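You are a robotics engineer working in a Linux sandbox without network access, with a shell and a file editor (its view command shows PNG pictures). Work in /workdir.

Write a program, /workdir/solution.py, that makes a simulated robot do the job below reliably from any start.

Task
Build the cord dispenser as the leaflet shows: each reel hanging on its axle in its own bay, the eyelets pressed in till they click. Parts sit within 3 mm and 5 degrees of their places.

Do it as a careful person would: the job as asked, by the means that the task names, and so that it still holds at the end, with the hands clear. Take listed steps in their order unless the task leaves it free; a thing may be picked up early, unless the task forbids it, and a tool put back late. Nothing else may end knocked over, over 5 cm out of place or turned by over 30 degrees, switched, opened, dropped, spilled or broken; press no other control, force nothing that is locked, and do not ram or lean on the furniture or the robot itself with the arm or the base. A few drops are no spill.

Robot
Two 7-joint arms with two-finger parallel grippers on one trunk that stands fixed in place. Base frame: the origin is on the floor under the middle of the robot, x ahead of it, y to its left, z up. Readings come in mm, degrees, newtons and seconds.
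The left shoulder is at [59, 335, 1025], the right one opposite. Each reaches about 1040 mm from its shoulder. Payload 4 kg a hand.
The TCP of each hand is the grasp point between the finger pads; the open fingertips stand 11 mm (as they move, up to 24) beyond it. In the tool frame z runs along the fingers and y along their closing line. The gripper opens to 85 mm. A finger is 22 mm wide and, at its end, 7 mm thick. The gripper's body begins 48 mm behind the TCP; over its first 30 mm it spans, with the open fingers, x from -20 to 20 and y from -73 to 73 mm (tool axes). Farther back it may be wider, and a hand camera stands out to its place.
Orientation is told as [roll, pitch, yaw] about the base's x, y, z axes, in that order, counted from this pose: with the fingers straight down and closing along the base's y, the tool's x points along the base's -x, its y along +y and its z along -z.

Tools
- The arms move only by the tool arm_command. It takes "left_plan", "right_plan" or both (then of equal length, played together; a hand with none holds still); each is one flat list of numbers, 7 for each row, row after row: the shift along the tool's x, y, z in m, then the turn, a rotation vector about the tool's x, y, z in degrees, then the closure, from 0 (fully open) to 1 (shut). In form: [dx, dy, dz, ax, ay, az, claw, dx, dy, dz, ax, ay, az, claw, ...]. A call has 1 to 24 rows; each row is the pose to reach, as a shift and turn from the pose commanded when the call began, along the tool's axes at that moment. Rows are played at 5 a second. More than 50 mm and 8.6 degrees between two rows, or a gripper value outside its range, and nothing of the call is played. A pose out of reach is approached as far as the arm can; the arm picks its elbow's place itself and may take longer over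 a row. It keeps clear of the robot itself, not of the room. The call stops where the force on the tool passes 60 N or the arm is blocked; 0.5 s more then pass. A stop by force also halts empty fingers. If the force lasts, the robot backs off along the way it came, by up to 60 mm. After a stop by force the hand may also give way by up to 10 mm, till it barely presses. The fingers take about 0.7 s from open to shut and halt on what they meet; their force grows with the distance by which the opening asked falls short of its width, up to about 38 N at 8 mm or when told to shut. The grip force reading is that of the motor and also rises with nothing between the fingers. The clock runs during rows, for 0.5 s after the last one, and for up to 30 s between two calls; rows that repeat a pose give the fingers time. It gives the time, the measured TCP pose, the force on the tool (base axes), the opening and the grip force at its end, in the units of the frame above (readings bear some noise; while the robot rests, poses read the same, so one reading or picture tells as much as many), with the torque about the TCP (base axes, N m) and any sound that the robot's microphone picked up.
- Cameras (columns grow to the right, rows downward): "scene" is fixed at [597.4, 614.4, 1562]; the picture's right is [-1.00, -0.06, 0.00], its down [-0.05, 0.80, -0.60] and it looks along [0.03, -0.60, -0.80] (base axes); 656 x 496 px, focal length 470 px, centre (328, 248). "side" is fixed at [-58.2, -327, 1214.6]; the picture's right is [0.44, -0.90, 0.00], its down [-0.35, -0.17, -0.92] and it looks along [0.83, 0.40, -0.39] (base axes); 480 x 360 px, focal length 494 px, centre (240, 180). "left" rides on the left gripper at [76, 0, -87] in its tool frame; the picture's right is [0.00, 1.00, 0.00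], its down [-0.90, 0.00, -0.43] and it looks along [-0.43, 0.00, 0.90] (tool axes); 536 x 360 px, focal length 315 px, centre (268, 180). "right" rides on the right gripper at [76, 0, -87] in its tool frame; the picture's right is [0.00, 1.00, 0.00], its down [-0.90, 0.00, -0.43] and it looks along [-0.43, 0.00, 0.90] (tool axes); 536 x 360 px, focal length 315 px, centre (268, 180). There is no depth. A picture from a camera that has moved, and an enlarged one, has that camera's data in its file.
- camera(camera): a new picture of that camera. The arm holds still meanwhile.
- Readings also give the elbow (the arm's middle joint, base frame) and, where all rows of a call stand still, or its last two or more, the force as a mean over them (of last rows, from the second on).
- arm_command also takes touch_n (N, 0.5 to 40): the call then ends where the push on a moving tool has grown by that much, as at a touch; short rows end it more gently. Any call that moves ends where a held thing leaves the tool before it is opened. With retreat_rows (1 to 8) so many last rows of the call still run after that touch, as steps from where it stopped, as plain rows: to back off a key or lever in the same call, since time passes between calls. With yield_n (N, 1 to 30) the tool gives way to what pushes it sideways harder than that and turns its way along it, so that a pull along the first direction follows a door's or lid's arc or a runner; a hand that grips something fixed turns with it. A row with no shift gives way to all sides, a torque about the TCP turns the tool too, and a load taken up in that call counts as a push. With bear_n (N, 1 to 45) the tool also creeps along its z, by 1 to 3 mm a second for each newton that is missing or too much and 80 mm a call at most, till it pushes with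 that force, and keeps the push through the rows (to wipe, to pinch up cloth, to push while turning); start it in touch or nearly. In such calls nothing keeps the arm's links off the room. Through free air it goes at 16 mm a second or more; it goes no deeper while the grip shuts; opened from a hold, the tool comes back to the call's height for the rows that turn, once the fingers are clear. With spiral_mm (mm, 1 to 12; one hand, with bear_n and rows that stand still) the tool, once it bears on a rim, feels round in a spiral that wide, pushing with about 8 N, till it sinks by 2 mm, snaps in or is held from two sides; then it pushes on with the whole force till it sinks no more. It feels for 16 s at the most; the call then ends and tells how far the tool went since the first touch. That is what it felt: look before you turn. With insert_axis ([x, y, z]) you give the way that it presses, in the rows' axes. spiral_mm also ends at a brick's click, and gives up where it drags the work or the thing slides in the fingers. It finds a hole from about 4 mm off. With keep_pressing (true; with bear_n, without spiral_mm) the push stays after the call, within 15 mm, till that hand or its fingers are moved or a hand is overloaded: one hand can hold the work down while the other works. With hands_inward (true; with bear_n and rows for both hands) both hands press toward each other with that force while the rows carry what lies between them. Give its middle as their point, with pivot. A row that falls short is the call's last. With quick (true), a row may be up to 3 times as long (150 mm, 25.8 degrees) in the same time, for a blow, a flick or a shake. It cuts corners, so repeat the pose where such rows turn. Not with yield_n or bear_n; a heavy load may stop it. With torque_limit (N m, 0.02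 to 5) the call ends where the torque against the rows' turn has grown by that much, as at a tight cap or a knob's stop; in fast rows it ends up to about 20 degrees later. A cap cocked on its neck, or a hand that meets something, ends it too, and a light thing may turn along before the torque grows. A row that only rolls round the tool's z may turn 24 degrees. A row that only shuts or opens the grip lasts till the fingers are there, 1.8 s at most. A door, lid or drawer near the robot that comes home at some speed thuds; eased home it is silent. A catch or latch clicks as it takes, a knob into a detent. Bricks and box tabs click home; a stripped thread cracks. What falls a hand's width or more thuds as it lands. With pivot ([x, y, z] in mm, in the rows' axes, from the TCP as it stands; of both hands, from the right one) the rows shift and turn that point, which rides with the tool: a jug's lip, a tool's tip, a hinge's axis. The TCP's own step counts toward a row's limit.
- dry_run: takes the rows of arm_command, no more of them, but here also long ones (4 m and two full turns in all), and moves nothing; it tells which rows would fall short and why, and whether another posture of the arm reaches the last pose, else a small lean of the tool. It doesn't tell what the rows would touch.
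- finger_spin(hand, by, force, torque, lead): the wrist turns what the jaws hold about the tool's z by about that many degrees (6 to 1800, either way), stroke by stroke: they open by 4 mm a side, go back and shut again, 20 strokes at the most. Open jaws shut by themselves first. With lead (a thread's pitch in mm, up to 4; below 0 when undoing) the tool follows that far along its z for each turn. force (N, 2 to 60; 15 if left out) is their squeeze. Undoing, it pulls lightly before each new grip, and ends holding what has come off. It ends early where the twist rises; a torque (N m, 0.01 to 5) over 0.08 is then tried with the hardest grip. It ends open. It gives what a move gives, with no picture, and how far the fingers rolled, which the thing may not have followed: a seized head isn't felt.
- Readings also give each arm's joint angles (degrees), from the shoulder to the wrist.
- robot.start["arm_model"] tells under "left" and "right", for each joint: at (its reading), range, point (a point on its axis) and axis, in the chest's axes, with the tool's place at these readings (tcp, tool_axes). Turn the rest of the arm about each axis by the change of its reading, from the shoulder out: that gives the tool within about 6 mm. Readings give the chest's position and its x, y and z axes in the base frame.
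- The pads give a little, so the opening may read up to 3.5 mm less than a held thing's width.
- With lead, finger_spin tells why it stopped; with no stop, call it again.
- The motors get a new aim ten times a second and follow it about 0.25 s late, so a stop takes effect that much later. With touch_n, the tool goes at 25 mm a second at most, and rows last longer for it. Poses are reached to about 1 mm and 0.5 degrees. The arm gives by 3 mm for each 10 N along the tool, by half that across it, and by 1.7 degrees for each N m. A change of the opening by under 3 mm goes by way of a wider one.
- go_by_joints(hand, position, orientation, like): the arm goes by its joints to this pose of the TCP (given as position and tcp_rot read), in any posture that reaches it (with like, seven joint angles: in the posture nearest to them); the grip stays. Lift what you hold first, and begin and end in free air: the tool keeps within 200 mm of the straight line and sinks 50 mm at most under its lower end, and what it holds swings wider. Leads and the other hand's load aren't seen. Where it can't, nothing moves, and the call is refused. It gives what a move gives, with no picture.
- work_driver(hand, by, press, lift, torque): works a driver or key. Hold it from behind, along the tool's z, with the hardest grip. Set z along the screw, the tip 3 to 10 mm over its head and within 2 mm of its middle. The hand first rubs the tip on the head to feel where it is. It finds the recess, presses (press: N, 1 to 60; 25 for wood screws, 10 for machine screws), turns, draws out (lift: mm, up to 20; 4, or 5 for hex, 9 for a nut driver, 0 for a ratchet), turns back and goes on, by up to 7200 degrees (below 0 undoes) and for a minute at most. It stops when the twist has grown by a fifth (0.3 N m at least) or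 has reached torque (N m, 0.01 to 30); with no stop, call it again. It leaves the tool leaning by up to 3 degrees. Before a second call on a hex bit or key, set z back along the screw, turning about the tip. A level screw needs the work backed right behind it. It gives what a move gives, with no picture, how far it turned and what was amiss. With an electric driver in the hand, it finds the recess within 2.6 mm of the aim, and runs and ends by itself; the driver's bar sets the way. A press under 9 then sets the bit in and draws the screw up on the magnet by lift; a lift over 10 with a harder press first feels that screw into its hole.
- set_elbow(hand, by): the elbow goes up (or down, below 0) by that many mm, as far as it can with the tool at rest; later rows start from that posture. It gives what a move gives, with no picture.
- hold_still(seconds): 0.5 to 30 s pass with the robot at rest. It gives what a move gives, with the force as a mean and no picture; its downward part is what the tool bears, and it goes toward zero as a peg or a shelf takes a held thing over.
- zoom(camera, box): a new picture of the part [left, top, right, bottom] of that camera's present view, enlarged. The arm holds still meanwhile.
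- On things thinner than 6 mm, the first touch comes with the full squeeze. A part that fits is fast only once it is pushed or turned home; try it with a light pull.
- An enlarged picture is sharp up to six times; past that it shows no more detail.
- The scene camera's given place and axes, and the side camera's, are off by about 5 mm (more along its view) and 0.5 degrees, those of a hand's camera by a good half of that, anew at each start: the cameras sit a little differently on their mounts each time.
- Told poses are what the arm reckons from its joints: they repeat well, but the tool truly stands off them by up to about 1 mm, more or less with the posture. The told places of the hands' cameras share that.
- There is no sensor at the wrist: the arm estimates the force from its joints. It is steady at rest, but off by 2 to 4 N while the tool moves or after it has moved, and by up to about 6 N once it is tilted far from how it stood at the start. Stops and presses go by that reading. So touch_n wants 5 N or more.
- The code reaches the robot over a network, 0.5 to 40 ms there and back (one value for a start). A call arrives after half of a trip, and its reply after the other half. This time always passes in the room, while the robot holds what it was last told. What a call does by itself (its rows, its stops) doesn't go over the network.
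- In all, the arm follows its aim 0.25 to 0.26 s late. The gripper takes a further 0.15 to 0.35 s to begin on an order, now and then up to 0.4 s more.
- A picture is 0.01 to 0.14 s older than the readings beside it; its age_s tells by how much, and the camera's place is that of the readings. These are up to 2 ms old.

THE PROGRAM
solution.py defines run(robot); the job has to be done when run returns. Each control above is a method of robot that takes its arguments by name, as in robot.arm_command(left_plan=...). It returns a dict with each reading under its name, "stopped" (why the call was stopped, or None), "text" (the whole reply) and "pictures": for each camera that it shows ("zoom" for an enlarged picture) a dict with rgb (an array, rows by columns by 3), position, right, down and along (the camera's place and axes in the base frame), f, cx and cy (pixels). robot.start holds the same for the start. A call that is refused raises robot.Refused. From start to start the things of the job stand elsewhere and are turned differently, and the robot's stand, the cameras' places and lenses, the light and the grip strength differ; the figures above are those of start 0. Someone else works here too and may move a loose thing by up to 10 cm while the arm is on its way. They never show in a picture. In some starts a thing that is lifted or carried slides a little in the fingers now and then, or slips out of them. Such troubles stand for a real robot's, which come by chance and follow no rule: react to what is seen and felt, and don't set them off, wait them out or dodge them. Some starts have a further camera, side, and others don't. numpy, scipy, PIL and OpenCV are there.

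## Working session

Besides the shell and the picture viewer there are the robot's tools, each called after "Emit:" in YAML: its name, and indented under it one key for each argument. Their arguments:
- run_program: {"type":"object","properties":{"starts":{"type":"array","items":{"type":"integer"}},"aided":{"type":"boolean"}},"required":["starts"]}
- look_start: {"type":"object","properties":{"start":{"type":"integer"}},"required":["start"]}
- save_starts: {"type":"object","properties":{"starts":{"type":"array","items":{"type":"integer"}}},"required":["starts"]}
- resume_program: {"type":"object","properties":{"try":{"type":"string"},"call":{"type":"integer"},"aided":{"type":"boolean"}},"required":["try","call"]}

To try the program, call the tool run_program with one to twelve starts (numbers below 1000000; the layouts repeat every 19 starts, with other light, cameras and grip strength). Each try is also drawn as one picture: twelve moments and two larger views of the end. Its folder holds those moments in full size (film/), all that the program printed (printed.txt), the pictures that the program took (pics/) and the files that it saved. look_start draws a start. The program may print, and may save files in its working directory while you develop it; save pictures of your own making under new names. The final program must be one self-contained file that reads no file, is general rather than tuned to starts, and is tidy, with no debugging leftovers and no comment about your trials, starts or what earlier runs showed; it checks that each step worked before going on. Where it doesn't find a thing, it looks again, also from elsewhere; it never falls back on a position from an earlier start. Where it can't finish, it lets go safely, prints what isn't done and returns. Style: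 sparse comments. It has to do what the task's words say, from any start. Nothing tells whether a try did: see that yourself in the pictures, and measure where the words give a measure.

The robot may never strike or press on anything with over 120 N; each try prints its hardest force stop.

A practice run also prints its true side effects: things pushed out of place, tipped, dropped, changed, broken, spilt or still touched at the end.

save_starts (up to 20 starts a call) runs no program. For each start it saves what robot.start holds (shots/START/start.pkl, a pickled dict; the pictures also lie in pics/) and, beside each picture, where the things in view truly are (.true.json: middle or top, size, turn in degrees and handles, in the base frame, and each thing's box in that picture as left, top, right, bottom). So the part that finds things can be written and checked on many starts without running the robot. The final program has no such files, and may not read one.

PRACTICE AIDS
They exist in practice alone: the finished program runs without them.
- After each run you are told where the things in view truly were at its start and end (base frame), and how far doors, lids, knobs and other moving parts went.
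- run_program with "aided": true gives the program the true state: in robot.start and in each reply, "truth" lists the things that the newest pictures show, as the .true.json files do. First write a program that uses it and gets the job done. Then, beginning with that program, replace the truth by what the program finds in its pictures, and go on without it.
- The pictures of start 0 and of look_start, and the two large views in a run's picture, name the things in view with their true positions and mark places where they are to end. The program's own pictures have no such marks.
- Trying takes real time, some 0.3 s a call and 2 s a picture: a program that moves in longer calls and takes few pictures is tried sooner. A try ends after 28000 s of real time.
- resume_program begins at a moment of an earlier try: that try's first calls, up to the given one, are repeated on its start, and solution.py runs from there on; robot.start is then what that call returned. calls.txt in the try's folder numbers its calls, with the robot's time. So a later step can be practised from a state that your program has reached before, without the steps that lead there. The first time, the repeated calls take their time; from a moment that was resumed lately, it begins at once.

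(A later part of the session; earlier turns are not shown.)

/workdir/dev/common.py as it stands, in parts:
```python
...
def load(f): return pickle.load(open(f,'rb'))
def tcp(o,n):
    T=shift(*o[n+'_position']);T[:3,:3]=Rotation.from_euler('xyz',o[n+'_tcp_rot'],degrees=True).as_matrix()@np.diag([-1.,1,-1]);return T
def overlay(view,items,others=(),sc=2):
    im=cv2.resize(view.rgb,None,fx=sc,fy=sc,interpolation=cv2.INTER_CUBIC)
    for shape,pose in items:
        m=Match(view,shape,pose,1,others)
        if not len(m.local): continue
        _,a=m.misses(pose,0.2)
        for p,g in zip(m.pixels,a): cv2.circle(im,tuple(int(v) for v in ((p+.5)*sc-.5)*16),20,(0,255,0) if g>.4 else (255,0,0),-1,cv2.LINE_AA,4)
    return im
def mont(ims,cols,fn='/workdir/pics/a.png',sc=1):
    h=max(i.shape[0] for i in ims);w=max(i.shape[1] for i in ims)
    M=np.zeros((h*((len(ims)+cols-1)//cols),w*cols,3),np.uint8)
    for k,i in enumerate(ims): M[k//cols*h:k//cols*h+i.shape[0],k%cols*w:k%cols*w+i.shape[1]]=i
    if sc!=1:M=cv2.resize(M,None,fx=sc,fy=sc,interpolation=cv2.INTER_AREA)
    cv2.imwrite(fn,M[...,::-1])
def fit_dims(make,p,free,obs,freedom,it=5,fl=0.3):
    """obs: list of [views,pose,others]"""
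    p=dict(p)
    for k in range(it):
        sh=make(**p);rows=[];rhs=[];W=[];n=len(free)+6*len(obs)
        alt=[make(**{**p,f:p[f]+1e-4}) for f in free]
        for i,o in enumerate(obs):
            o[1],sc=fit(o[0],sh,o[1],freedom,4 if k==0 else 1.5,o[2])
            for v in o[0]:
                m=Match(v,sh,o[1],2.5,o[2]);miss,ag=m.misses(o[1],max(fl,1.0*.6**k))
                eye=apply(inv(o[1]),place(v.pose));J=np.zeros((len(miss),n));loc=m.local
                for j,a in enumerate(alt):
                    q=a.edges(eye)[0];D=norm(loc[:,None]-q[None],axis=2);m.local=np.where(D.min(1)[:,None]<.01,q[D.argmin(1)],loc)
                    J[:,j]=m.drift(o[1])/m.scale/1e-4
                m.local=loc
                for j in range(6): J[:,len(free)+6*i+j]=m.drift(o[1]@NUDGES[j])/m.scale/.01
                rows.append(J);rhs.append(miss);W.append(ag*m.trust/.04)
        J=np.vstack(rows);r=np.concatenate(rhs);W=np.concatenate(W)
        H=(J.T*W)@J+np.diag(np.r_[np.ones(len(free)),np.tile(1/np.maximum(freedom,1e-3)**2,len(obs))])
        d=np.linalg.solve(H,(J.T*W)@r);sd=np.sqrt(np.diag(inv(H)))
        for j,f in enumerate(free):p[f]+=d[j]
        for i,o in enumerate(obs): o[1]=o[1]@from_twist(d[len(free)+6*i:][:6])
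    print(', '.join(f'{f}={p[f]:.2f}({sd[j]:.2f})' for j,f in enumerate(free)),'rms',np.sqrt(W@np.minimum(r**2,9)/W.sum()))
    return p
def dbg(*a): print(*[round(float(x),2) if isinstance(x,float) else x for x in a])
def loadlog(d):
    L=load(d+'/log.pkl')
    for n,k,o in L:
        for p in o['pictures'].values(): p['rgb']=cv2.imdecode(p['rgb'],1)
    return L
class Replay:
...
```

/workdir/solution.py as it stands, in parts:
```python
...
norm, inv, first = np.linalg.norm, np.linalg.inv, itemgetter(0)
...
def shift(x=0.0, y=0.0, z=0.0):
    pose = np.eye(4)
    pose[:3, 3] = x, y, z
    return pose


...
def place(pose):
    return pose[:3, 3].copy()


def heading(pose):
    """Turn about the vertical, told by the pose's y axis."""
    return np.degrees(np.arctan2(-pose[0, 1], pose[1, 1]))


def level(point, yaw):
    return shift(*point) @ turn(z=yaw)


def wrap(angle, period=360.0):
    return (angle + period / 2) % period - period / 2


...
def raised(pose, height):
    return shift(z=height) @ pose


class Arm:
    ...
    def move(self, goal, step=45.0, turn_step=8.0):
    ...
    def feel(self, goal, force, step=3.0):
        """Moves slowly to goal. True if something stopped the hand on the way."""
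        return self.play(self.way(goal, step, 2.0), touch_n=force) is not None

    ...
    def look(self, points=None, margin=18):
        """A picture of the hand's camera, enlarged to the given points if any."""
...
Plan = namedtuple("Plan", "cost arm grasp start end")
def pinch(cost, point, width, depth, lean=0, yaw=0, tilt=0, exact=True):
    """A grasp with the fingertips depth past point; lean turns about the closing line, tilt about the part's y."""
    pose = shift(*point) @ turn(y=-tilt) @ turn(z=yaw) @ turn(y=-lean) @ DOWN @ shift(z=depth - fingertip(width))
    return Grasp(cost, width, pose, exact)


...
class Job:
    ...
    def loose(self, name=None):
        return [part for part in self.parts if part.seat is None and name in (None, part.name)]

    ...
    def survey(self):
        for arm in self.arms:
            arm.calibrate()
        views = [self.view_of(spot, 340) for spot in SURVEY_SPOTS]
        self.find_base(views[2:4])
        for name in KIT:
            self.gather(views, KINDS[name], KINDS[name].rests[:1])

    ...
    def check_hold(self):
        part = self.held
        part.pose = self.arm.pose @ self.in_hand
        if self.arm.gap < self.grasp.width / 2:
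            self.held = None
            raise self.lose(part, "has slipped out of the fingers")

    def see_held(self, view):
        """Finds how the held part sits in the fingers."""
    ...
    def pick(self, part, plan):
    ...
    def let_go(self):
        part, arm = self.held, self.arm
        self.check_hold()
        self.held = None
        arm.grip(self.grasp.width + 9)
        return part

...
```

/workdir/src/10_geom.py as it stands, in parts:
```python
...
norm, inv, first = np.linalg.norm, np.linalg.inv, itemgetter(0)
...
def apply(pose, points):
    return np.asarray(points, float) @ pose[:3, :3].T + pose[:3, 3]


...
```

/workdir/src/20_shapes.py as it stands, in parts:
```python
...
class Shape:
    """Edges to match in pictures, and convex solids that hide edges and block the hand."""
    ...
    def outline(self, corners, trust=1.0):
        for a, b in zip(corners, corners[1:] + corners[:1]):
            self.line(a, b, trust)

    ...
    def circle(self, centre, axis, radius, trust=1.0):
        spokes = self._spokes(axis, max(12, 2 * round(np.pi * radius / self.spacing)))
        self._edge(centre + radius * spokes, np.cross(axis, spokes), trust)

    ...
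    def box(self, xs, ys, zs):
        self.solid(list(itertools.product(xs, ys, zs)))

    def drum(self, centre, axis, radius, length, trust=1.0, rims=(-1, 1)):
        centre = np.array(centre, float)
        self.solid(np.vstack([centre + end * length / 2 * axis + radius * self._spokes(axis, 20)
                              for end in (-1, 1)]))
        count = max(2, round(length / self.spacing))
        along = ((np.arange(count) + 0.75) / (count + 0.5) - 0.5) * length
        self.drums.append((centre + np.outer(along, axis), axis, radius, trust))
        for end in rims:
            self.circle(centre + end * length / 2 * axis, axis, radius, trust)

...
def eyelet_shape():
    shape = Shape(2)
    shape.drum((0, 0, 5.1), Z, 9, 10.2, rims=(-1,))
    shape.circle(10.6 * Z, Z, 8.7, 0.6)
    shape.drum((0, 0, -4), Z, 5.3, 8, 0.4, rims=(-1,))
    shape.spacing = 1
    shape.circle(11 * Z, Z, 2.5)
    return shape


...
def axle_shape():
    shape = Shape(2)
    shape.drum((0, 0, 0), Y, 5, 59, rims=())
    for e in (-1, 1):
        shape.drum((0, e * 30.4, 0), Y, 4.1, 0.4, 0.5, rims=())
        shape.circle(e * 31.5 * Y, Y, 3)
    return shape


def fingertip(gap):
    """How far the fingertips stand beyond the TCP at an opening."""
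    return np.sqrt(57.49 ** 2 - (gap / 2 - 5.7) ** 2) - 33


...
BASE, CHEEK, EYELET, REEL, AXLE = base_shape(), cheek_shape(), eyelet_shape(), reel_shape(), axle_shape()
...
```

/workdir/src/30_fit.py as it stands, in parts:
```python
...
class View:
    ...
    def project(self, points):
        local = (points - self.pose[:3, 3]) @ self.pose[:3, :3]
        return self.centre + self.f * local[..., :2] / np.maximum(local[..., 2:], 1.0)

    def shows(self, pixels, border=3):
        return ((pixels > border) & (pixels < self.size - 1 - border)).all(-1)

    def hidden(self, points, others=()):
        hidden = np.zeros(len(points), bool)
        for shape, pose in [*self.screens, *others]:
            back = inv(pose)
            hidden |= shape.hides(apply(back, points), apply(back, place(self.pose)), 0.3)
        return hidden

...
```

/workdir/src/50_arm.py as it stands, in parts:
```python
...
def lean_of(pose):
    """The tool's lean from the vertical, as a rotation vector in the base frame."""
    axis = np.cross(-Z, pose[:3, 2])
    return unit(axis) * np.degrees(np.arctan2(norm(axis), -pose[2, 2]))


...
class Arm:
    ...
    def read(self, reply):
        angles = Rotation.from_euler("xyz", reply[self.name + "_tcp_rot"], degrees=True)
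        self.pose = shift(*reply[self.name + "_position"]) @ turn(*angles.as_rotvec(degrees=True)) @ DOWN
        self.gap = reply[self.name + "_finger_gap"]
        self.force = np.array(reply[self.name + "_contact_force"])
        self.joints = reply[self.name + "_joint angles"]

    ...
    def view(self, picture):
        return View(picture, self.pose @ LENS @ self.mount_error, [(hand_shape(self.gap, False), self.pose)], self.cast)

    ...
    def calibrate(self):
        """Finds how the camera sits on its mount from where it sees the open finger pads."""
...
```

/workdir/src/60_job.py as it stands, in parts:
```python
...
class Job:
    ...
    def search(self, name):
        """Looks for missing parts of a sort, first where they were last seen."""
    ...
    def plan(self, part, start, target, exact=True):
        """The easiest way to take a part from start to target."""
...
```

```bash
cd /workdir && grep -v -E "  base |  push" runs/010_start4/dbg.txt | sed -n '/plan axle/,$p' | cut -c1-170
```

```text
[220]  plan axle right 4.09 [ 696.06 -259.22  758.67] [ 0.15  5.   -0.  ] [668.44  75.8   68.24] [685.63  80.    62.69]
[225]   see axle 0.5 [-1.02 -0.72  0.95 -0.08 -0.    0.15] [ 695.02 -259.9   759.62]
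[227]   gap 9.6 [ 0.1  0.5 -0.3] [ 0.31  0.51 -0.62 -0.3  -0.09 -0.01]
[233]   held 0.68 [-0.08  1.16  1.26 -0.18  0.    0.02] gap 9.6
[233]   see red reel 0.69 [ 0.79 -0.36 -0.11 -0.18  0.   -0.01] [ 701.97 -168.62  776.28]
[236]   held 0.62 [ 0.18 -0.17 -0.62 -0.92  0.    0.16] gap 9.6
[238]   in False [  0.68 -44.96   0.43   0.11  -0.21   0.15] inhand [ 0.1   0.99  0.64 -1.1   0.    0.18]
[239]   in False [-0.72 -1.48  0.19  0.11 -0.21  0.15] inhand [ 0.1   0.99  0.64 -1.1   0.    0.18]
[241]  plan red reel right 3.08 [ 701.97 -168.62  776.28] [ -1.03 -24.97   0.  ] [537.55  44.7  107.16] [700.98  65.87 122.47]
[246]   see red reel 0.71 [-0.87  6.56  0.   -0.   -0.   -0.03] [ 701.41 -162.03  776.3 ]
[248]   see red reel 0.75 [ 0.02  0.02  0.09 -0.13  0.   -0.13] [ 701.43 -162.    776.4 ]
[253]   squeeze 62.7
[257]   gap 45.9 [ 0.1  1.9 -1.3] [-0.22 -0.12 -0.08 -0.04 -0.11  0.22]
[261]   held 0.59 [-0.15  0.02 -0.61 -0.14  0.    0.24] gap 45.9
[261]   off 0.95 [ 0.12 -0.54 59.24  0.1  -0.1   0.24]
[263]   held 0.62 [-0.2  -0.03  0.05  0.06 -0.    0.1 ] gap 45.9
[263]   off 0.65 [ 0.65  0.17 35.06  0.21 -0.2   0.24]
[265]   held 0.62 [-0.2   0.08  0.27  0.02  0.    0.02] gap 45.9
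[265]   off 1.18 [-0.59  0.5  26.41  0.04  0.36 -0.22]
[267]   down False [-0.04 -0.19  0.77 -0.23 -0.03  0.06] [-0.7  0.2  1.6]
[270]   result 0.59 [-1.27 -0.18 -0.34  0.1   0.   -0.28]
[270]  plan axle right 6.17 [ 586.5  -255.01  758.57] [ 0.58 14.99 -0.  ] [613.44  75.48  62.53] [ 680.01   61.73 -128.57]
[274]   see axle 0.46 [-1.23 -0.13  1.2   0.03 -0.    0.35] [ 585.26 -255.1   759.77]
[276]   gap 9.6 [0.3 1.  3. ] [-0.12 -0.23 -1.13 -0.2   0.22 -0.2 ]
[278] TEXT ['stopped in row 6 (right hand): the held thing left the tool; the commanded pose is now the measured one']
[279] TEXT ['heard: thud, thud, thud']
[282] SETBACK the axle has slipped out of the fingers
[288] found axle 0.69 [ 786.33 -154.59  744.09    0.01    0.01   86.28]
[288] SETBACK the axle is out of reach
[288] SETBACK the axle is out of reach
[289] real 416.17 cpu 61.57
```

```bash
cd /workdir && cat > dev/sum.py <<'E'
import sys,re,glob
for d in sys.argv[1:]:
    print('==',d);cur=''
    for l in open(d+'/dbg.txt'):
        l=re.sub(r'\s+',' ',l.rstrip())
        if ' plan ' in l: cur=' '.join(l.split()[2:4])
        m=re.search(r'(held|see \D*|result) (\S+) \[(.*?)\]',l)
        if m:
            lim=1.9 if m.group(1) in('held','result') else 4
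            if max(abs(float(x)) for x in m.group(3).split())>lim or float(m.group(2))<.45: print(cur,'|',l[:90])
        elif 'TEXT' in l:
            if 'snap' not in l: print(cur,'|',l[:95])
        elif 'SETBACK' in l or 'Error' in l: print(cur,'|',l[:110])
E
python3 dev/sum.py runs/010_start13 runs/010_start4 | grep -E "==|held|result"; cat > /tmp/a.py <<'E'
exec(open('/workdir/dev/common.py').read())
for d,n,idx in (('010_start13','left',(114,115,116,117,152,153,154)),('010_start4','right',(276,277,278,279))):
    L=load(f'/workdir/runs/{d}/log.pkl')
    for i in idx:
        _,k,o=L[i];print(i,o['time_s'],len(k[n+'_plan'])//7,o[n+'_position'],o[n+'_finger_gap'],o[n+'_grip_force'],o[n+'_contact_force'])
E
python3 /tmp/a.py
```

```text
== runs/010_start13
tie rail | [117] TEXT ['stopped in row 1 (left hand): the held thing left the tool; the commanded pose is 
tie rail | [117] SETBACK the left arm stopped: stopped in row 1 (left hand): the held thing left the tool; the commanded 
tie rail | [132] held 0.86 [ 1.14 -1.14 -2.98 -0.15 0.27 -0.19] gap 23.9
guide rail | [154] TEXT ['stopped in row 3 (left hand): the held thing left the tool; the commanded pose is 
guide rail | [154] SETBACK the left arm stopped: stopped in row 3 (left hand): the held thing left the tool; the commanded 
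guide rail | [168] held 0.79 [-0.04 -0.51 1.48 -0.36 -4.14 0. ] gap 22.8
== runs/010_start4
cheek left | [94] held 0.74 [ -2. -0.17 -14.37 -0.28 1.04 0.17] gap 18.0
tie rail | [126] result 0.72 [ 0.4 -1.15 3.44 -1.48 -3.57 -0.24]
tie rail | [130] result 0.77 [ 0.95 -0.89 0.51 -0.06 -1.98 0.01]
eyelet left | [163] held 0.64 [ 1.52 -0.06 -0.29 0.17 2.25 0. ] gap 18.3
eyelet left | [185] held 0.62 [ 2.44 0.18 -1.62 0.01 2.15 -0. ] gap 17.7
eyelet left | [208] held 0.58 [ 1.46 0.12 -2.14 -0.01 2.28 -0. ] gap 17.7
axle right | [278] TEXT ['stopped in row 6 (right hand): the held thing left the tool; the commanded pose is
114 187.1 3 [582.9, 20.2, 771.9] 23.6 34.6 [-1.4, 1.7, 4.4]
115 188.2 3 [582.2, 20.0, 784.7] 23.6 34.9 [-0.6, 1.0, -2.9]
116 189.7 5 [582.9, 20.6, 862.4] 0.0 26.2 [-0.1, -0.4, -2.7]
117 190.4 10 [583.3, 20.1, 862.4] 0.0 26.0 [-0.3, 0.5, 0.0]
152 245.1 3 [534.5, 19.4, 771.5] 23.2 35.1 [-1.6, 0.0, 0.4]
153 246.2 3 [535.2, 18.5, 788.2] 14.4 13.3 [0.1, 2.2, 1.1]
154 247.2 5 [537.2, 18.2, 804.1] 0.0 27.9 [-1.6, 0.2, 2.1]
276 382.1 3 [587.2, -289.8, 772.0] 9.6 40.6 [0.3, 1.0, 3.0]
277 383.2 3 [586.9, -289.0, 784.8] 9.6 40.9 [-2.0, 1.4, -2.4]
278 385.3 6 [586.9, -288.6, 875.2] 0.0 29.1 [0.0, 3.4, -0.4]
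279 389.8 20 [730.4, -155.7, 875.0] 0.0 29.0 [-0.7, 1.4, -0.6]
```

```bash
cd /workdir && cat > dev/x1.py <<'E'


def run(robot):
    job = Job(robot)
    job.survey()
    for name, n, target in (("tie rail", 7, None), ("axle", 8, None)):
        for k in range(n):
            try:
                job.search(name)
                part = min(job.loose(name), key=lambda p: abs(p.pose[0, 3] - 660))
                if name == "axle":
                    part.pose[2, 3] = job.table + 21
                    g = pinch(0, (0, -34.5, 0), 10, 8, 0, -90, 0); arm = job.arms[1]
                else:
                    g = pinch(0, (0, 0, 5), 23.5, 10, 0, 90, 17); arm = job.arms[0]
                start = level(place(part.pose), wrap(heading(part.pose), 180))
                job.pick(part, Plan(0, arm, g, start, start))
                home = part.pose
                for j in range(2):
                    arm.move(raised(arm.aim, 12), 3); arm.move(shift(0, 25) @ arm.aim, 4); arm.move(shift(0, -25, -12) @ arm.aim, 4)
                    job.see_held(arm.look())
                arm.feel(home @ inv(job.in_hand), 6)
                job.let_go()
                arm.move(raised(arm.aim, 30))
            except Setback as e:
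                dbg('SETBACK', k, e, arm.gap)
                if job.held:
                    try:
                        job.check_hold(); arm.feel(home @ g.pose, 6); job.let_go()
                    except Setback: pass
                    arm.move(raised(arm.aim, 30))
E
cat src/*.py dev/x1.py dev/tail.py > solution.py
```

```text
(no output)
```

Emit:
run_program:
  starts: [0,4,13]
  aided: true

```text
start 0: the program ran to its end; ended at 374 s after 282 calls; force stops 0; side effects: none; picture: runs/011_start0/film.png
truly, at the start (base frame, mm): dispenser base middle [717.0, 20.0, 750.0], turned -87.0 degrees; side cheek middle [617.0, 215.0, 775.0], turned -102.0 degrees; side cheek middle [611.0, 274.0, 775.0], turned -87.0 degrees; side cheek middle [861.0, 216.0, 775.0], turned -83.0 degrees; side cheek middle [864.0, 268.0, 775.0], turned -96.0 degrees; steel axle middle [623.0, -275.0, 761.0], turned -176.0 degrees; red reel middle [638.0, -178.0, 776.0], turned -177.0 degrees; steel axle middle [678.0, -271.0, 761.0], turned -176.0 degrees; yellow reel middle [722.0, -173.0, 776.0], turned -177.0 degrees; steel axle middle [733.0, -267.0, 761.0], turned -176.0 degrees; blue reel middle [553.0, -183.0, 776.0], turned -177.0 degrees; guide rail middle [528.0, 57.0, 759.0], turned -94.0 degrees; tie rail middle [582.0, 53.0, 757.0], turned -94.0 degrees; cord eyelet middle [649.0, 411.0, 755.0], turned -115.0 degrees; cord eyelet middle [695.0, 391.0, 755.0], turned -115.0 degrees; cord eyelet middle [740.0, 370.0, 755.0], turned -115.0 degrees
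truly, at the end (base frame, mm): dispenser base middle [717.0, 20.0, 750.0], turned -87.0 degrees; side cheek middle [617.0, 215.0, 775.0], turned -102.0 degrees; side cheek middle [611.0, 274.0, 775.0], turned -87.0 degrees; side cheek middle [861.0, 216.0, 775.0], turned -83.0 degrees; side cheek middle [864.0, 268.0, 775.0], turned -96.0 degrees; steel axle middle [624.0, -274.0, 761.0], turned -175.0 degrees; red reel middle [638.0, -178.0, 776.0], turned -177.0 degrees; steel axle middle [678.0, -271.0, 761.0], turned 4.0 degrees; yellow reel middle [722.0, -173.0, 776.0], turned -177.0 degrees; steel axle middle [734.0, -266.0, 761.0], turned -176.0 degrees; blue reel middle [553.0, -183.0, 776.0], turned -177.0 degrees; guide rail middle [527.0, 54.0, 759.0], turned -94.0 degrees; tie rail middle [573.0, 53.0, 757.0], turned -93.0 degrees; cord eyelet middle [649.0, 411.0, 755.0], turned -115.0 degrees; cord eyelet middle [695.0, 391.0, 755.0], turned -115.0 degrees; cord eyelet middle [740.0, 370.0, 755.0], turned -115.0 degrees

start 4: the program ran to its end; ended at 387 s after 288 calls; force stops 0; side effects: none; picture: runs/011_start4/film.png
truly, at the start (base frame, mm): dispenser base middle [732.0, 47.0, 750.0], turned -89.0 degrees; side cheek middle [577.0, 190.0, 775.0], turned -103.0 degrees; side cheek middle [583.0, 270.0, 775.0], turned -82.0 degrees; side cheek middle [732.0, 229.0, 775.0], turned -96.0 degrees; side cheek middle [741.0, 278.0, 775.0], turned -94.0 degrees; steel axle middle [585.0, -255.0, 761.0], turned 178.0 degrees; red reel middle [701.0, -169.0, 776.0], turned 177.0 degrees; steel axle middle [640.0, -257.0, 761.0], turned 178.0 degrees; yellow reel middle [786.0, -173.0, 776.0], turned 177.0 degrees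; steel axle middle [695.0, -259.0, 761.0], turned 178.0 degrees; blue reel middle [616.0, -165.0, 776.0], turned 177.0 degrees; guide rail middle [558.0, 24.0, 759.0], turned -100.0 degrees; tie rail middle [611.0, 15.0, 757.0], turned -100.0 degrees; cord eyelet middle [586.0, 358.0, 755.0], turned -73.0 degrees; cord eyelet middle [633.0, 372.0, 755.0], turned -73.0 degrees; cord eyelet middle [681.0, 387.0, 755.0], turned -73.0 degrees
truly, at the end (base frame, mm): dispenser base middle [732.0, 47.0, 750.0], turned -89.0 degrees; side cheek middle [577.0, 190.0, 775.0], turned -103.0 degrees; side cheek middle [583.0, 270.0, 775.0], turned -82.0 degrees; side cheek middle [732.0, 229.0, 775.0], turned -96.0 degrees; side cheek middle [741.0, 278.0, 775.0], turned -94.0 degrees; steel axle middle [583.0, -255.0, 761.0], turned -2.0 degrees; red reel middle [701.0, -169.0, 776.0], turned 177.0 degrees; steel axle middle [638.0, -256.0, 761.0], turned -2.0 degrees; yellow reel middle [786.0, -173.0, 776.0], turned 177.0 degrees; steel axle middle [694.0, -259.0, 761.0], turned -2.0 degrees; blue reel middle [616.0, -165.0, 776.0], turned 177.0 degrees; guide rail middle [567.0, 21.0, 759.0], turned -100.0 degrees; tie rail middle [620.0, 14.0, 757.0], turned -100.0 degrees; cord eyelet middle [586.0, 358.0, 755.0], turned -73.0 degrees; cord eyelet middle [633.0, 372.0, 755.0], turned -73.0 degrees; cord eyelet middle [681.0, 387.0, 755.0], turned -73.0 degrees

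start 13: the program ran to its end; ended at 361 s after 275 calls; force stops 0; side effects: none; picture: runs/011_start13/film.png
truly, at the start (base frame, mm): dispenser base middle [763.0, 15.0, 750.0], turned -88.0 degrees; side cheek middle [593.0, 188.0, 775.0], turned -84.0 degrees; side cheek middle [561.0, 248.0, 775.0], turned -101.0 degrees; side cheek middle [722.0, 180.0, 775.0], turned -92.0 degrees; side cheek middle [698.0, 258.0, 775.0], turned -117.0 degrees; steel axle middle [652.0, -303.0, 761.0], turned 175.0 degrees; red reel middle [669.0, -182.0, 776.0], turned 176.0 degrees; steel axle middle [707.0, -308.0, 761.0], turned 175.0 degrees; yellow reel middle [754.0, -187.0, 776.0], turned 176.0 degrees; steel axle middle [762.0, -312.0, 761.0], turned 175.0 degrees; blue reel middle [584.0, -176.0, 776.0], turned 176.0 degrees; guide rail middle [533.0, 21.0, 759.0], turned -91.0 degrees; tie rail middle [587.0, 20.0, 757.0], turned -91.0 degrees; cord eyelet middle [625.0, 337.0, 755.0], turned -89.0 degrees; cord eyelet middle [675.0, 338.0, 755.0], turned -89.0 degrees; cord eyelet middle [725.0, 339.0, 755.0], turned -89.0 degrees
truly, at the end (base frame, mm): dispenser base middle [763.0, 15.0, 750.0], turned -88.0 degrees; side cheek middle [593.0, 188.0, 775.0], turned -84.0 degrees; side cheek middle [561.0, 248.0, 775.0], turned -101.0 degrees; side cheek middle [722.0, 180.0, 775.0], turned -92.0 degrees; side cheek middle [698.0, 258.0, 775.0], turned -117.0 degrees; steel axle middle [653.0, -301.0, 761.0], turned 174.0 degrees; red reel middle [669.0, -182.0, 776.0], turned 176.0 degrees; steel axle middle [709.0, -306.0, 761.0], turned 174.0 degrees; yellow reel middle [754.0, -187.0, 776.0], turned 176.0 degrees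; steel axle middle [763.0, -312.0, 761.0], turned 174.0 degrees; blue reel middle [584.0, -176.0, 776.0], turned 176.0 degrees; guide rail middle [536.0, 20.0, 759.0], turned -91.0 degrees; tie rail middle [595.0, 23.0, 757.0], turned -91.0 degrees; cord eyelet middle [625.0, 337.0, 755.0], turned -89.0 degrees; cord eyelet middle [675.0, 338.0, 755.0], turned -89.0 degrees; cord eyelet middle [725.0, 339.0, 755.0], turned -89.0 degrees
```

```bash
cd /workdir && for s in 0 4 13; do python3 - $s <<'E'
import sys,re
out=[]
for l in open(f'/workdir/runs/011_start{sys.argv[1]}/dbg.txt'):
    l=re.sub(r'\s+',' ',l.rstrip())
    if '] gap' in l and 'held' not in l:
        out.append('\n'+l.split(']')[0]+'] g'+l.split()[2])
    m=re.search(r'held (\S+) \[(.*?)\] gap (\S+)',l)
    if m:
        v=[float(x) for x in m.group(2).split()]
        out.append(f'({m.group(1)} '+' '.join('%.0f'%x for x in v)+f' g{m.group(3)})' if max(map(abs,v))>1.5 else '.')
    elif 'SETBACK' in l: out.append(l[:75])
    elif 'TEXT' in l and 'force on the tool' not in l: out.append(l[:60])
print('==',sys.argv[1],' '.join(out))
E
done
```

```text
== 0 
[24] g23.7 . . 
[41] g23.7 (0.89 0 -0 -2 -0 -0 -0 g23.7) . 
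[58] g23.7 (0.9 1 -0 -2 -0 -0 -0 g23.7) . 
[75] g23.7 . . 
[92] g23.9 (0.89 0 -0 -2 -0 -0 -0 g23.9) . 
[109] g23.7 . . 
[126] g23.7 . . 
[146] g9.7 (0.6 -0 1 -2 -0 -0 0 g9.7) . 
[165] g9.7 (0.58 -0 -1 -5 2 0 0 g9.7) . [182] SETBACK 2 the axle is not where it was 26.5 
[192] g9.7 . (0.67 -0 -0 -2 -0 0 0 g9.7) 
[211] g9.7 (0.72 0 -1 2 0 -0 -0 g9.7) (0.69 -0 -1 -3 -1 -0 0 g9.7) 
[230] g9.7 (0.69 -0 -0 2 -0 0 0 g9.7) . 
[249] g9.7 (0.75 0 0 0 -4 0 0 g9.7) (0.76 -0 -0 -1 -3 -0 0 g9.7) 
[268] g9.7 . (0.73 -0 -0 -2 -4 -0 0 g9.7)
== 4 
[24] g23.7 . . 
[41] g23.7 . . 
[58] g23.7 (0.88 0 -0 -2 -0 -0 0 g23.7) . 
[75] g23.7 . . 
[92] g23.7 . . 
[109] g24.0 [111] TEXT ['stopped in row 4 (left hand): the held thing le [111] SETBACK 5 the left arm stopped: stopped in row 4 (left hand): the hel 
[121] g23.7 . . 
[141] g9.6 (0.66 0 1 2 -1 0 0 g9.6) (0.65 -0 0 -1 -2 0 0 g9.6) 
[160] g9.6 (0.68 0 -0 1 -3 0 0 g9.6) . 
[179] g9.6 . (0.66 -0 0 -1 -2 0 0 g9.6) 
[198] g9.6 . . 
[217] g9.6 (0.63 0 0 2 -0 -0 -1 g9.6) . 
[236] g9.6 (0.64 -0 2 2 -1 0 0 g9.6) (0.66 0 0 -1 -2 0 0 g9.6) 
[255] g9.6 . (0.67 0 0 -1 -2 0 0 g9.6) 
[274] g9.6 (0.62 0 0 -0 -3 -0 0 g9.6) .
== 13 
[24] g23.6 . . 
[41] g23.6 . . 
[58] g23.6 . . 
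[75] g23.6 . . 
[92] g23.6 . . 
[109] g23.6 [111] TEXT ['stopped in row 4 (left hand): the held thing le [111] SETBACK 5 the left arm stopped: stopped in row 4 (left hand): the hel [120] SETBACK 6 the tie rail is not where it was 36.1 
[128] g9.5 (0.7 -0 -0 -2 -4 -0 1 g9.5) . 
[147] g9.5 (0.69 -0 0 2 -1 0 0 g9.5) (0.75 -0 -1 -2 -3 0 0 g9.5) 
[166] g9.5 (0.76 0 0 0 -4 -0 -0 g9.5) (0.74 0 -0 -1 -2 0 -0 g9.5) 
[185] g9.5 (0.66 0 1 1 -2 -0 -0 g9.5) (0.72 -0 -0 -2 -2 0 0 g9.5) 
[204] g9.5 (0.69 -0 -0 2 -1 -0 1 g9.5) . 
[223] g9.5 . (0.71 -0 -1 -2 -3 0 0 g9.5) 
[242] g9.5 . (0.74 -0 -1 -3 -3 -0 0 g9.5) 
[261] g9.5 . (0.72 -0 -1 -2 -3 0 0 g9.5)
```

```bash
cd /workdir && cat > /tmp/a.py <<'E'
exec(open('/workdir/dev/common.py').read())
ims=[]
for s in (0,4,13):
    L=loadlog(f'/workdir/runs/011_start{s}');out=[];T=None
    for i,(n,k,o) in enumerate(L):
        if 'right_position' in o: T=tcp(o,'right');g=o['right_finger_gap']
        if n=='zoom' and g<11:
            a=[t for t in o['truth'] if 'axle' in t['name']]
            a=min(a,key=lambda t:norm(np.array(t['centre'])-place(T)))
            p=apply(inv(T),a['centre'])
            out.append(f"{a['tilt']}/{p[0]:.0f},{p[2]:.0f}")
            if s==13 and len(out) in (1,2,5,6): ims.append(o['pictures']['zoom']['rgb'])
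    print(s,' '.join(out))
print(fingertip(10)-8)
mont(ims,4,sc=.6)
E
python3 /tmp/a.py
```

```text
0 90/35,14 90/35,16 89/34,15 89/33,15 90/35,16 90/35,16 90/33,16 90/33,16 90/34,16 90/34,15 90/34,16 90/34,15 90/34,16 90/34,16
4 90/36,16 90/35,15 90/35,15 90/34,15 90/34,16 90/34,16 90/34,16 90/34,16 90/34,15 90/34,15 90/36,15 90/36,15 90/35,16 90/34,16 90/34,16 90/35,16
13 90/35,16 90/35,16 90/34,15 90/34,15 85/34,18 85/34,18 90/35,16 90/35,15 90/34,16 90/34,15 90/34,15 90/33,15 90/35,15 90/35,15 90/34,16 90/34,16
16.485738231321342
```

View /workdir/pics/a.png

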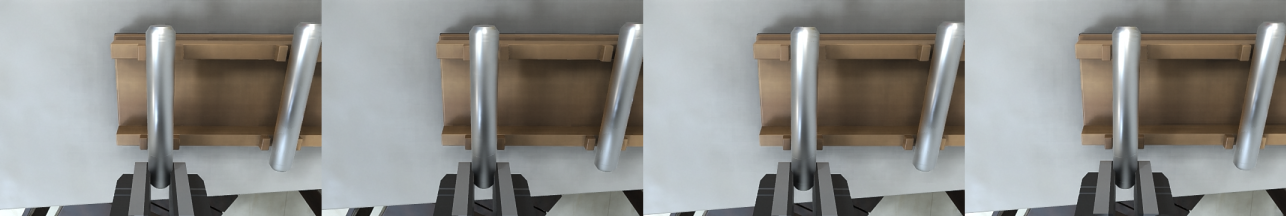

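```bash
cd /workdir
grep -h "find base" runs/01[01]*/dbg.txt | cut -c1-90; cat > /tmp/a.py <<'E'
exec(open('/workdir/dev/common.py').read())
def dbg(*a): pass
def arms(d):
    r=Replay(d);A={n:Arm(r,n) for n in ('left','right')}
    for a in A.values(): a.calibrate()
    return r.log,A
def axle(r=5,L=31.5,c=2,e=3):
    shape = Shape(2)
    shape.drum((0, 0, 0), Y, r, 59, rims=())
    for s in (-1, 1):
        shape.drum((0, s * (L-1.1), 0), Y, r-.9, 0.4, 0.5, rims=())
        shape.circle(s * L * Y, Y, e)
    return shape
obs=[];zs={'axle':[],'reel':[],'eyelet':[]};eobs=[]
for d in ('011_start0','011_start4','011_start13','008_start0','010_start4','010_start13'):
    L,A=arms('/workdir/runs/'+d);g0={}
    for i,(n,k,o) in enumerate(L):
        if 'right_position' in o:
            for a in A.values():
                was=getattr(a,'f',0);a.read(o);a.f=o[a.name+'_grip_force']
                if n=='arm_command' and k.get(a.name+'_plan',[0])[-1]==1 and not getattr(a,'shut',0): g0[a.name]=a.pose
                if a.name+'_plan' in k: a.shut=k[a.name+'_plan'][-1]==1
        if n in('zoom','camera') and i>5:
            a=A[k['camera']]
            if not getattr(a,'shut',0) or a.gap<5: continue
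            nm='axle' if a.gap<11 else 'reel' if a.gap>40 else 'eyelet' if n=='zoom' else None
            c=[t for t in o['truth'] if nm and nm in t['name']]
            if not c: continue
            t=min(c,key=lambda t:norm(np.array(t['centre'])-place(a.pose)))
            p=apply(inv(a.pose),t['centre'])
            if t['tilt']!=85 and norm(p)<60:
                zs[nm].append(apply(g0[a.name],p)[2])
                if nm=='axle' and n=='zoom': obs.append([[a.view(o['pictures']['zoom'])],a.pose,g0[a.name],p])
                if nm=='eyelet': eobs.append([[a.view(o['pictures']['zoom'])],a.pose,g0[a.name],p])
for k,v in zs.items(): print(k,len(v),np.mean(v),np.median(v),np.std(v))
pickle.dump((obs,eobs),open('/tmp/obs.pkl','wb'))
E
python3 /tmp/a.py
```

```text
[18] find base 0.85 [763.76  15.4  738.64  -0.01  -0.06   2.27]
[18] find base 0.79 [732.69  47.95 739.09   0.13   0.06   0.51]
[18] find base 0.87 [716.14  19.64 738.41  -0.    -0.02   2.95]
[18] find base 0.86 [763.68  15.22 738.26  -0.02  -0.05   2.3 ]
[18] find base 0.79 [732.81  48.08 739.14   0.12   0.04   0.58]
axle 101 760.8094759664253 760.9988934967004 1.4316053434309208
reel 12 775.9572487202922 776.0295245565828 0.3841738878690604
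eyelet 27 755.2687617588089 755.2975571742489 0.4168070997683254
```

```bash
cd /workdir && cat > /tmp/b.py <<'E'
exec(open('/workdir/dev/common.py').read())
obs,eobs=load('/tmp/obs.pkl')
def axle(r=5,L=31.5,e=3,m=4.1):
    shape = Shape(2)
    shape.drum((0, 0, 0), Y, r, 59, rims=())
    for s in (-1, 1):
        shape.drum((0, s * (L-1.1), 0), Y, m, 0.4, 0.5, rims=())
        shape.circle(s * L * Y, Y, e)
    return shape
O=[];ims=[]
for v,T,G,p in obs:
    z=(761-G[2,3])/G[2,2]
    if abs(z-p[2])>2.5 or norm(lean_of(G))>1: continue
    O.append([v,T@inv(pinch(0,(0,-34.5,0),10,fingertip(10)-z,0,-90).pose),()])
print(len(O))
for part in (O[:14],O[14:30],O[30:44]):
    fit_dims(axle,dict(r=5,L=31.5,e=3,m=4.1),['r','L','e'],part,np.array([.5,1,.1,.1,0,.5]))
o=O[35];im=overlay(o[0][0],[(AXLE,o[1])],sc=4);px=((o[0][0].project(apply(o[1],[(0,28,0),(0,-28,0)]))+.5)*4).astype(int)
for x,y in px: ims.append(im[max(0,y-150):y+150,x-150:x+150])
def eye(R=9,H=10.2,r=5.3,S=8,top=8.7,hole=2.5):
    shape = Shape(2)
    shape.drum((0, 0, H/2), Z, R, H, rims=(-1,))
    shape.circle((H+.4) * Z, Z, top, 0.6)
    shape.drum((0, 0, -S/2), Z, r, S, 0.6, rims=(-1,))
    shape.spacing = 1
    shape.circle(11 * Z, Z, hole)
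    return shape
E=[]
for v,T,G,p in eobs:
    c=apply(G,p);c=apply(G,apply(inv(G),c)*(1,0,1));c[2]=753.8
    E.append([v,T@inv(G)@level(c,heading(G)),()])
for part in (E[:9],E[9:18],E[18:]):
    q=fit_dims(eye,dict(R=9,H=10.2,r=5.3,S=8,top=8.7,hole=2.5),['R','H','r','S','top','hole'],part,np.array([1.5,.5,.2,.1,.1,0]))
for o in (E[10],E[22]):
    im=overlay(o[0][0],[(EYELET,o[1])],sc=1);x,y=o[0][0].project(place(o[1])).astype(int);ims.append(im[max(0,y-150):y+150,x-150:x+150])
mont(ims,4)
E
python3 /tmp/b.py
```

```text
46Traceback (most recent call last):
  File "/tmp/b.py", line 17, in <module>
    fit_dims(axle,dict(r=5,L=31.5,e=3,m=4.1),['r','L','e'],part,np.array([.5,1,.1,.1,0,.5]))
    ~~~~~~~~^^^^^^^^^^^^^^^^^^^^^^^^^^^^^^^^^^^^^^^^^^^^^^^^^^^^^^^^^^^^^^^^^^^^^^^^^^^^^^^^
  File "<string>", line 29, in fit_dims
  File "/workdir/src/30_fit.py", line 114, in fit
    matches = [Match(view, shape, pose, 3 * slack if stage else 3 * spread, others) for view in views]
               ~~~~~^^^^^^^^^^^^^^^^^^^^^^^^^^^^^^^^^^^^^^^^^^^^^^^^^^^^^^^^^^^^^^^
  File "/workdir/src/30_fit.py", line 65, in __init__
    keep = view.shows(pixels) & (norm(along, axis=1) > 0.25 * scale) & ~view.hidden(points, others)
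                                                                        ~~~~~~~~~~~^^^^^^^^^^^^^^^^
  File "/workdir/src/30_fit.py", line 30, in hidden
    for shape, pose in [*self.screens, *others]:
                       ^^^^^^^^^^^^^^^^^^^^^^^^
TypeError: Value after * must be an iterable, not int
```

View /workdir/pics/a.png

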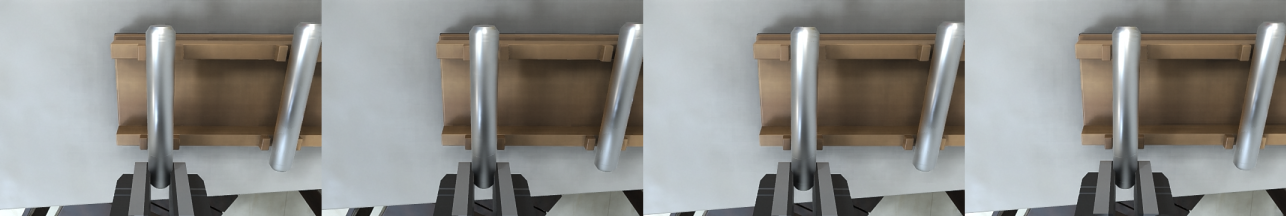

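```bash
cd /workdir && sed -i 's/freedom,4 if k==0 else 1.5,o\[2\])/freedom,o[2])/' dev/common.py && python3 /tmp/b.py
```

```text
46
r=4.86(0.01), L=31.67(0.05), e=3.42(0.09) rms 0.15031148938060682
r=4.96(0.01), L=32.19(0.24), e=0.44(0.10) rms 0.15566510834146338
r=4.91(0.01), L=31.78(0.05), e=3.13(0.08) rms 0.1405913977791708
R=9.06(0.04), H=10.61(0.05), r=5.33(0.15), S=7.52(0.28), top=8.08(0.02), hole=2.48(0.02) rms 0.09531749625984698
R=8.99(0.03), H=10.62(0.05), r=5.56(0.12), S=6.94(0.23), top=8.00(0.02), hole=2.44(0.02) rms 0.12183977671655537
R=9.03(0.03), H=10.56(0.04), r=5.66(0.12), S=6.93(0.19), top=8.05(0.02), hole=2.46(0.02) rms 0.15491251282240567
```

View /workdir/pics/a.png

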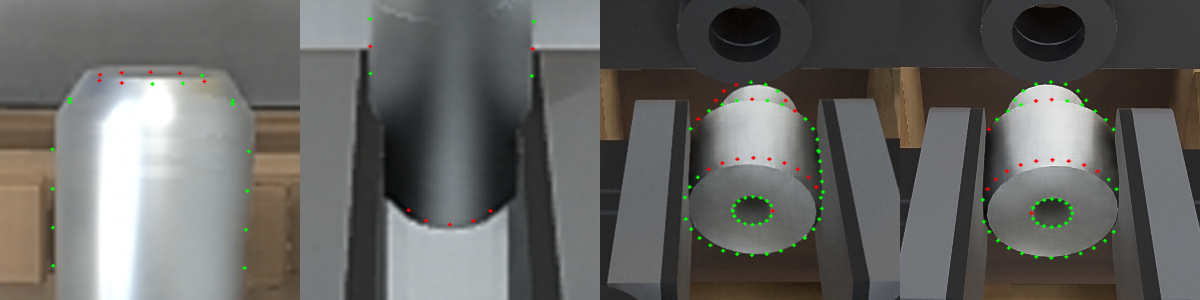

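```bash
cd /workdir && python3 - <<'E'
p='src/20_shapes.py';s=open(p).read()
s=s.replace('''    shape.drum((0, 0, 5.1), Z, 9, 10.2, rims=(-1,))
    shape.circle(10.6 * Z, Z, 8.7, 0.6)
    shape.drum((0, 0, -4), Z, 5.3, 8, 0.4, rims=(-1,))
''','''    shape.drum((0, 0, 5), Z, 9, 10, rims=(-1,))
    shape.drum((0, 0, 10.5), Z, 8.05, 1, rims=(1,), sides=False)
    shape.drum((0, 0, -3.5), Z, 5.5, 7, 0.6, rims=(-1,))
    shape.drum((0, 0, -7.8), Z, 4, 1.6, rims=(), sides=False)
''')
s=s.replace('''    shape.drum((0, 0, 0), Y, 5, 59, rims=())
    for e in (-1, 1):
        shape.drum((0, e * 30.4, 0), Y, 4.1, 0.4, 0.5, rims=())
        shape.circle(e * 31.5 * Y, Y, 3)
''','''    shape.drum((0, 0, 0), Y, 4.92, 59, rims=())
    shape.spacing = 0.8
    for e in (-1, 1):
        shape.drum((0, e * 30.4, 0), Y, 4.3, 0.4, 0.5, rims=())
        shape.drum((0, e * 31.2, 0), Y, 3.3, 1, rims=(e,), sides=False)
''')
s=s.replace("trust=1.0, rims=(-1, 1)):","trust=1.0, rims=(-1, 1), sides=True):")
s=s.replace("        self.drums.append((centre + np.outer(along, axis), axis, radius, trust))","        if sides:\n            self.drums.append((centre + np.outer(along, axis), axis, radius, trust))")
open(p,'w').write(s)
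E
cat >> dev/common.py <<'E'
def allviews(d):
    global dbg
    _d=dbg;dbg=lambda *a:None
    r=Replay(d if '/' in d else '/workdir/runs/'+d);A={n:Arm(r,n) for n in ('left','right')}
    for a in A.values(): a.calibrate()
    dbg=_d;V={}
    for i,(n,k,o) in enumerate(r.log):
        if 'right_position' in o:
            for a in A.values(): a.read(o)
        if n in('zoom','camera') and i>4 and k['camera'] in A:
            a=A[k['camera']];v=V[i]=a.view(list(o['pictures'].values())[0]);v.truth=o.get('truth');v.tool=a.pose;v.gap=a.gap
    return V
E
cat > /tmp/b.py <<'E'
exec(open('/workdir/dev/common.py').read())
V=allviews('008_start0')
def boxes(*bs):
    s=Shape(3)
    for xs,ys,zs in bs:
        s.box(xs,ys,zs);s.outline([(xs[0],ys[0],zs[1]),(xs[1],ys[0],zs[1]),(xs[1],ys[1],zs[1]),(xs[0],ys[1],zs[1])])
    return s
R={'rail':(lambda l=45,a=30,b=40,w=5,h=6:boxes(((-l,l),(a,b),(0,12)),((-l,l),(-b,-a),(0,12)),((-w,w),(-29,29),(0,h))),dict(l=45,a=30,b=40,w=5,h=6),level((555,55,740),-4),140),
'reel':(lambda l=120,w=28,c=20,d=4,h=14:boxes(((-l,l),(-w,w),(0,8)),*[((x+e*c-d,x+e*c+d),(-w+2,w-2),(8,h)) for x in (0,85) for e in (-1,1)]),dict(l=120,w=28,c=20,d=3,h=14),level((638,-178,740),3),300),
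'axle':(lambda l=72,a=17,b=22.5,h=16:boxes(((-l,l),(a,b),(0,h)),((-l,l),(-b,-a),(0,h))),dict(l=72,a=17,b=22.5,h=16),level((678,-271,740),4),0),
'eyelet':(lambda l=70,w=16,h=13.8:boxes(((-l,l),(-w,w),(0,h))),dict(l=70,w=16,h=13.8),level((695,390.6,740),-24.5),0)}
ims=[]
for n,(mk,p,pose,t0) in R.items():
    vs=[v for i,v in V.items() if i>t0 and v.shows(v.project(place(pose)[None]),40)[0] and not v.hidden(place(pose)[None])[0]]
    vs=vs[::len(vs)//6+1];o=[vs,pose,()]
    q=fit_dims(mk,p,list(p),[o],np.array([1,1,.1,.1,.1,.5]),it=7)
    v=min(vs,key=lambda v:abs(v.f/norm(place(v.pose)-place(pose))-1.9));im=overlay(v,[(mk(**q),o[1])],sc=1);x,y=v.project(place(pose)).astype(int);ims.append(im[max(0,y-150):y+150,max(0,x-150):x+150])
mont(ims,4)
E
python3 /tmp/b.py
```

```text
l=43.45(0.12), a=30.25(0.04), b=40.02(0.05), w=5.82(0.03), h=6.06(0.11) rms 0.13777114635911075
l=117.65(0.16), w=28.07(0.71), c=19.86(0.03), d=1.69(0.03), h=16.68(0.27) rms 0.20131493974421716
l=72.31(0.15), a=17.19(0.02), b=23.30(0.02), h=14.22(0.11) rms 0.30030350715897497
l=70.69(0.04), w=16.13(0.02), h=13.36(0.12) rms 0.3968772062629542
```

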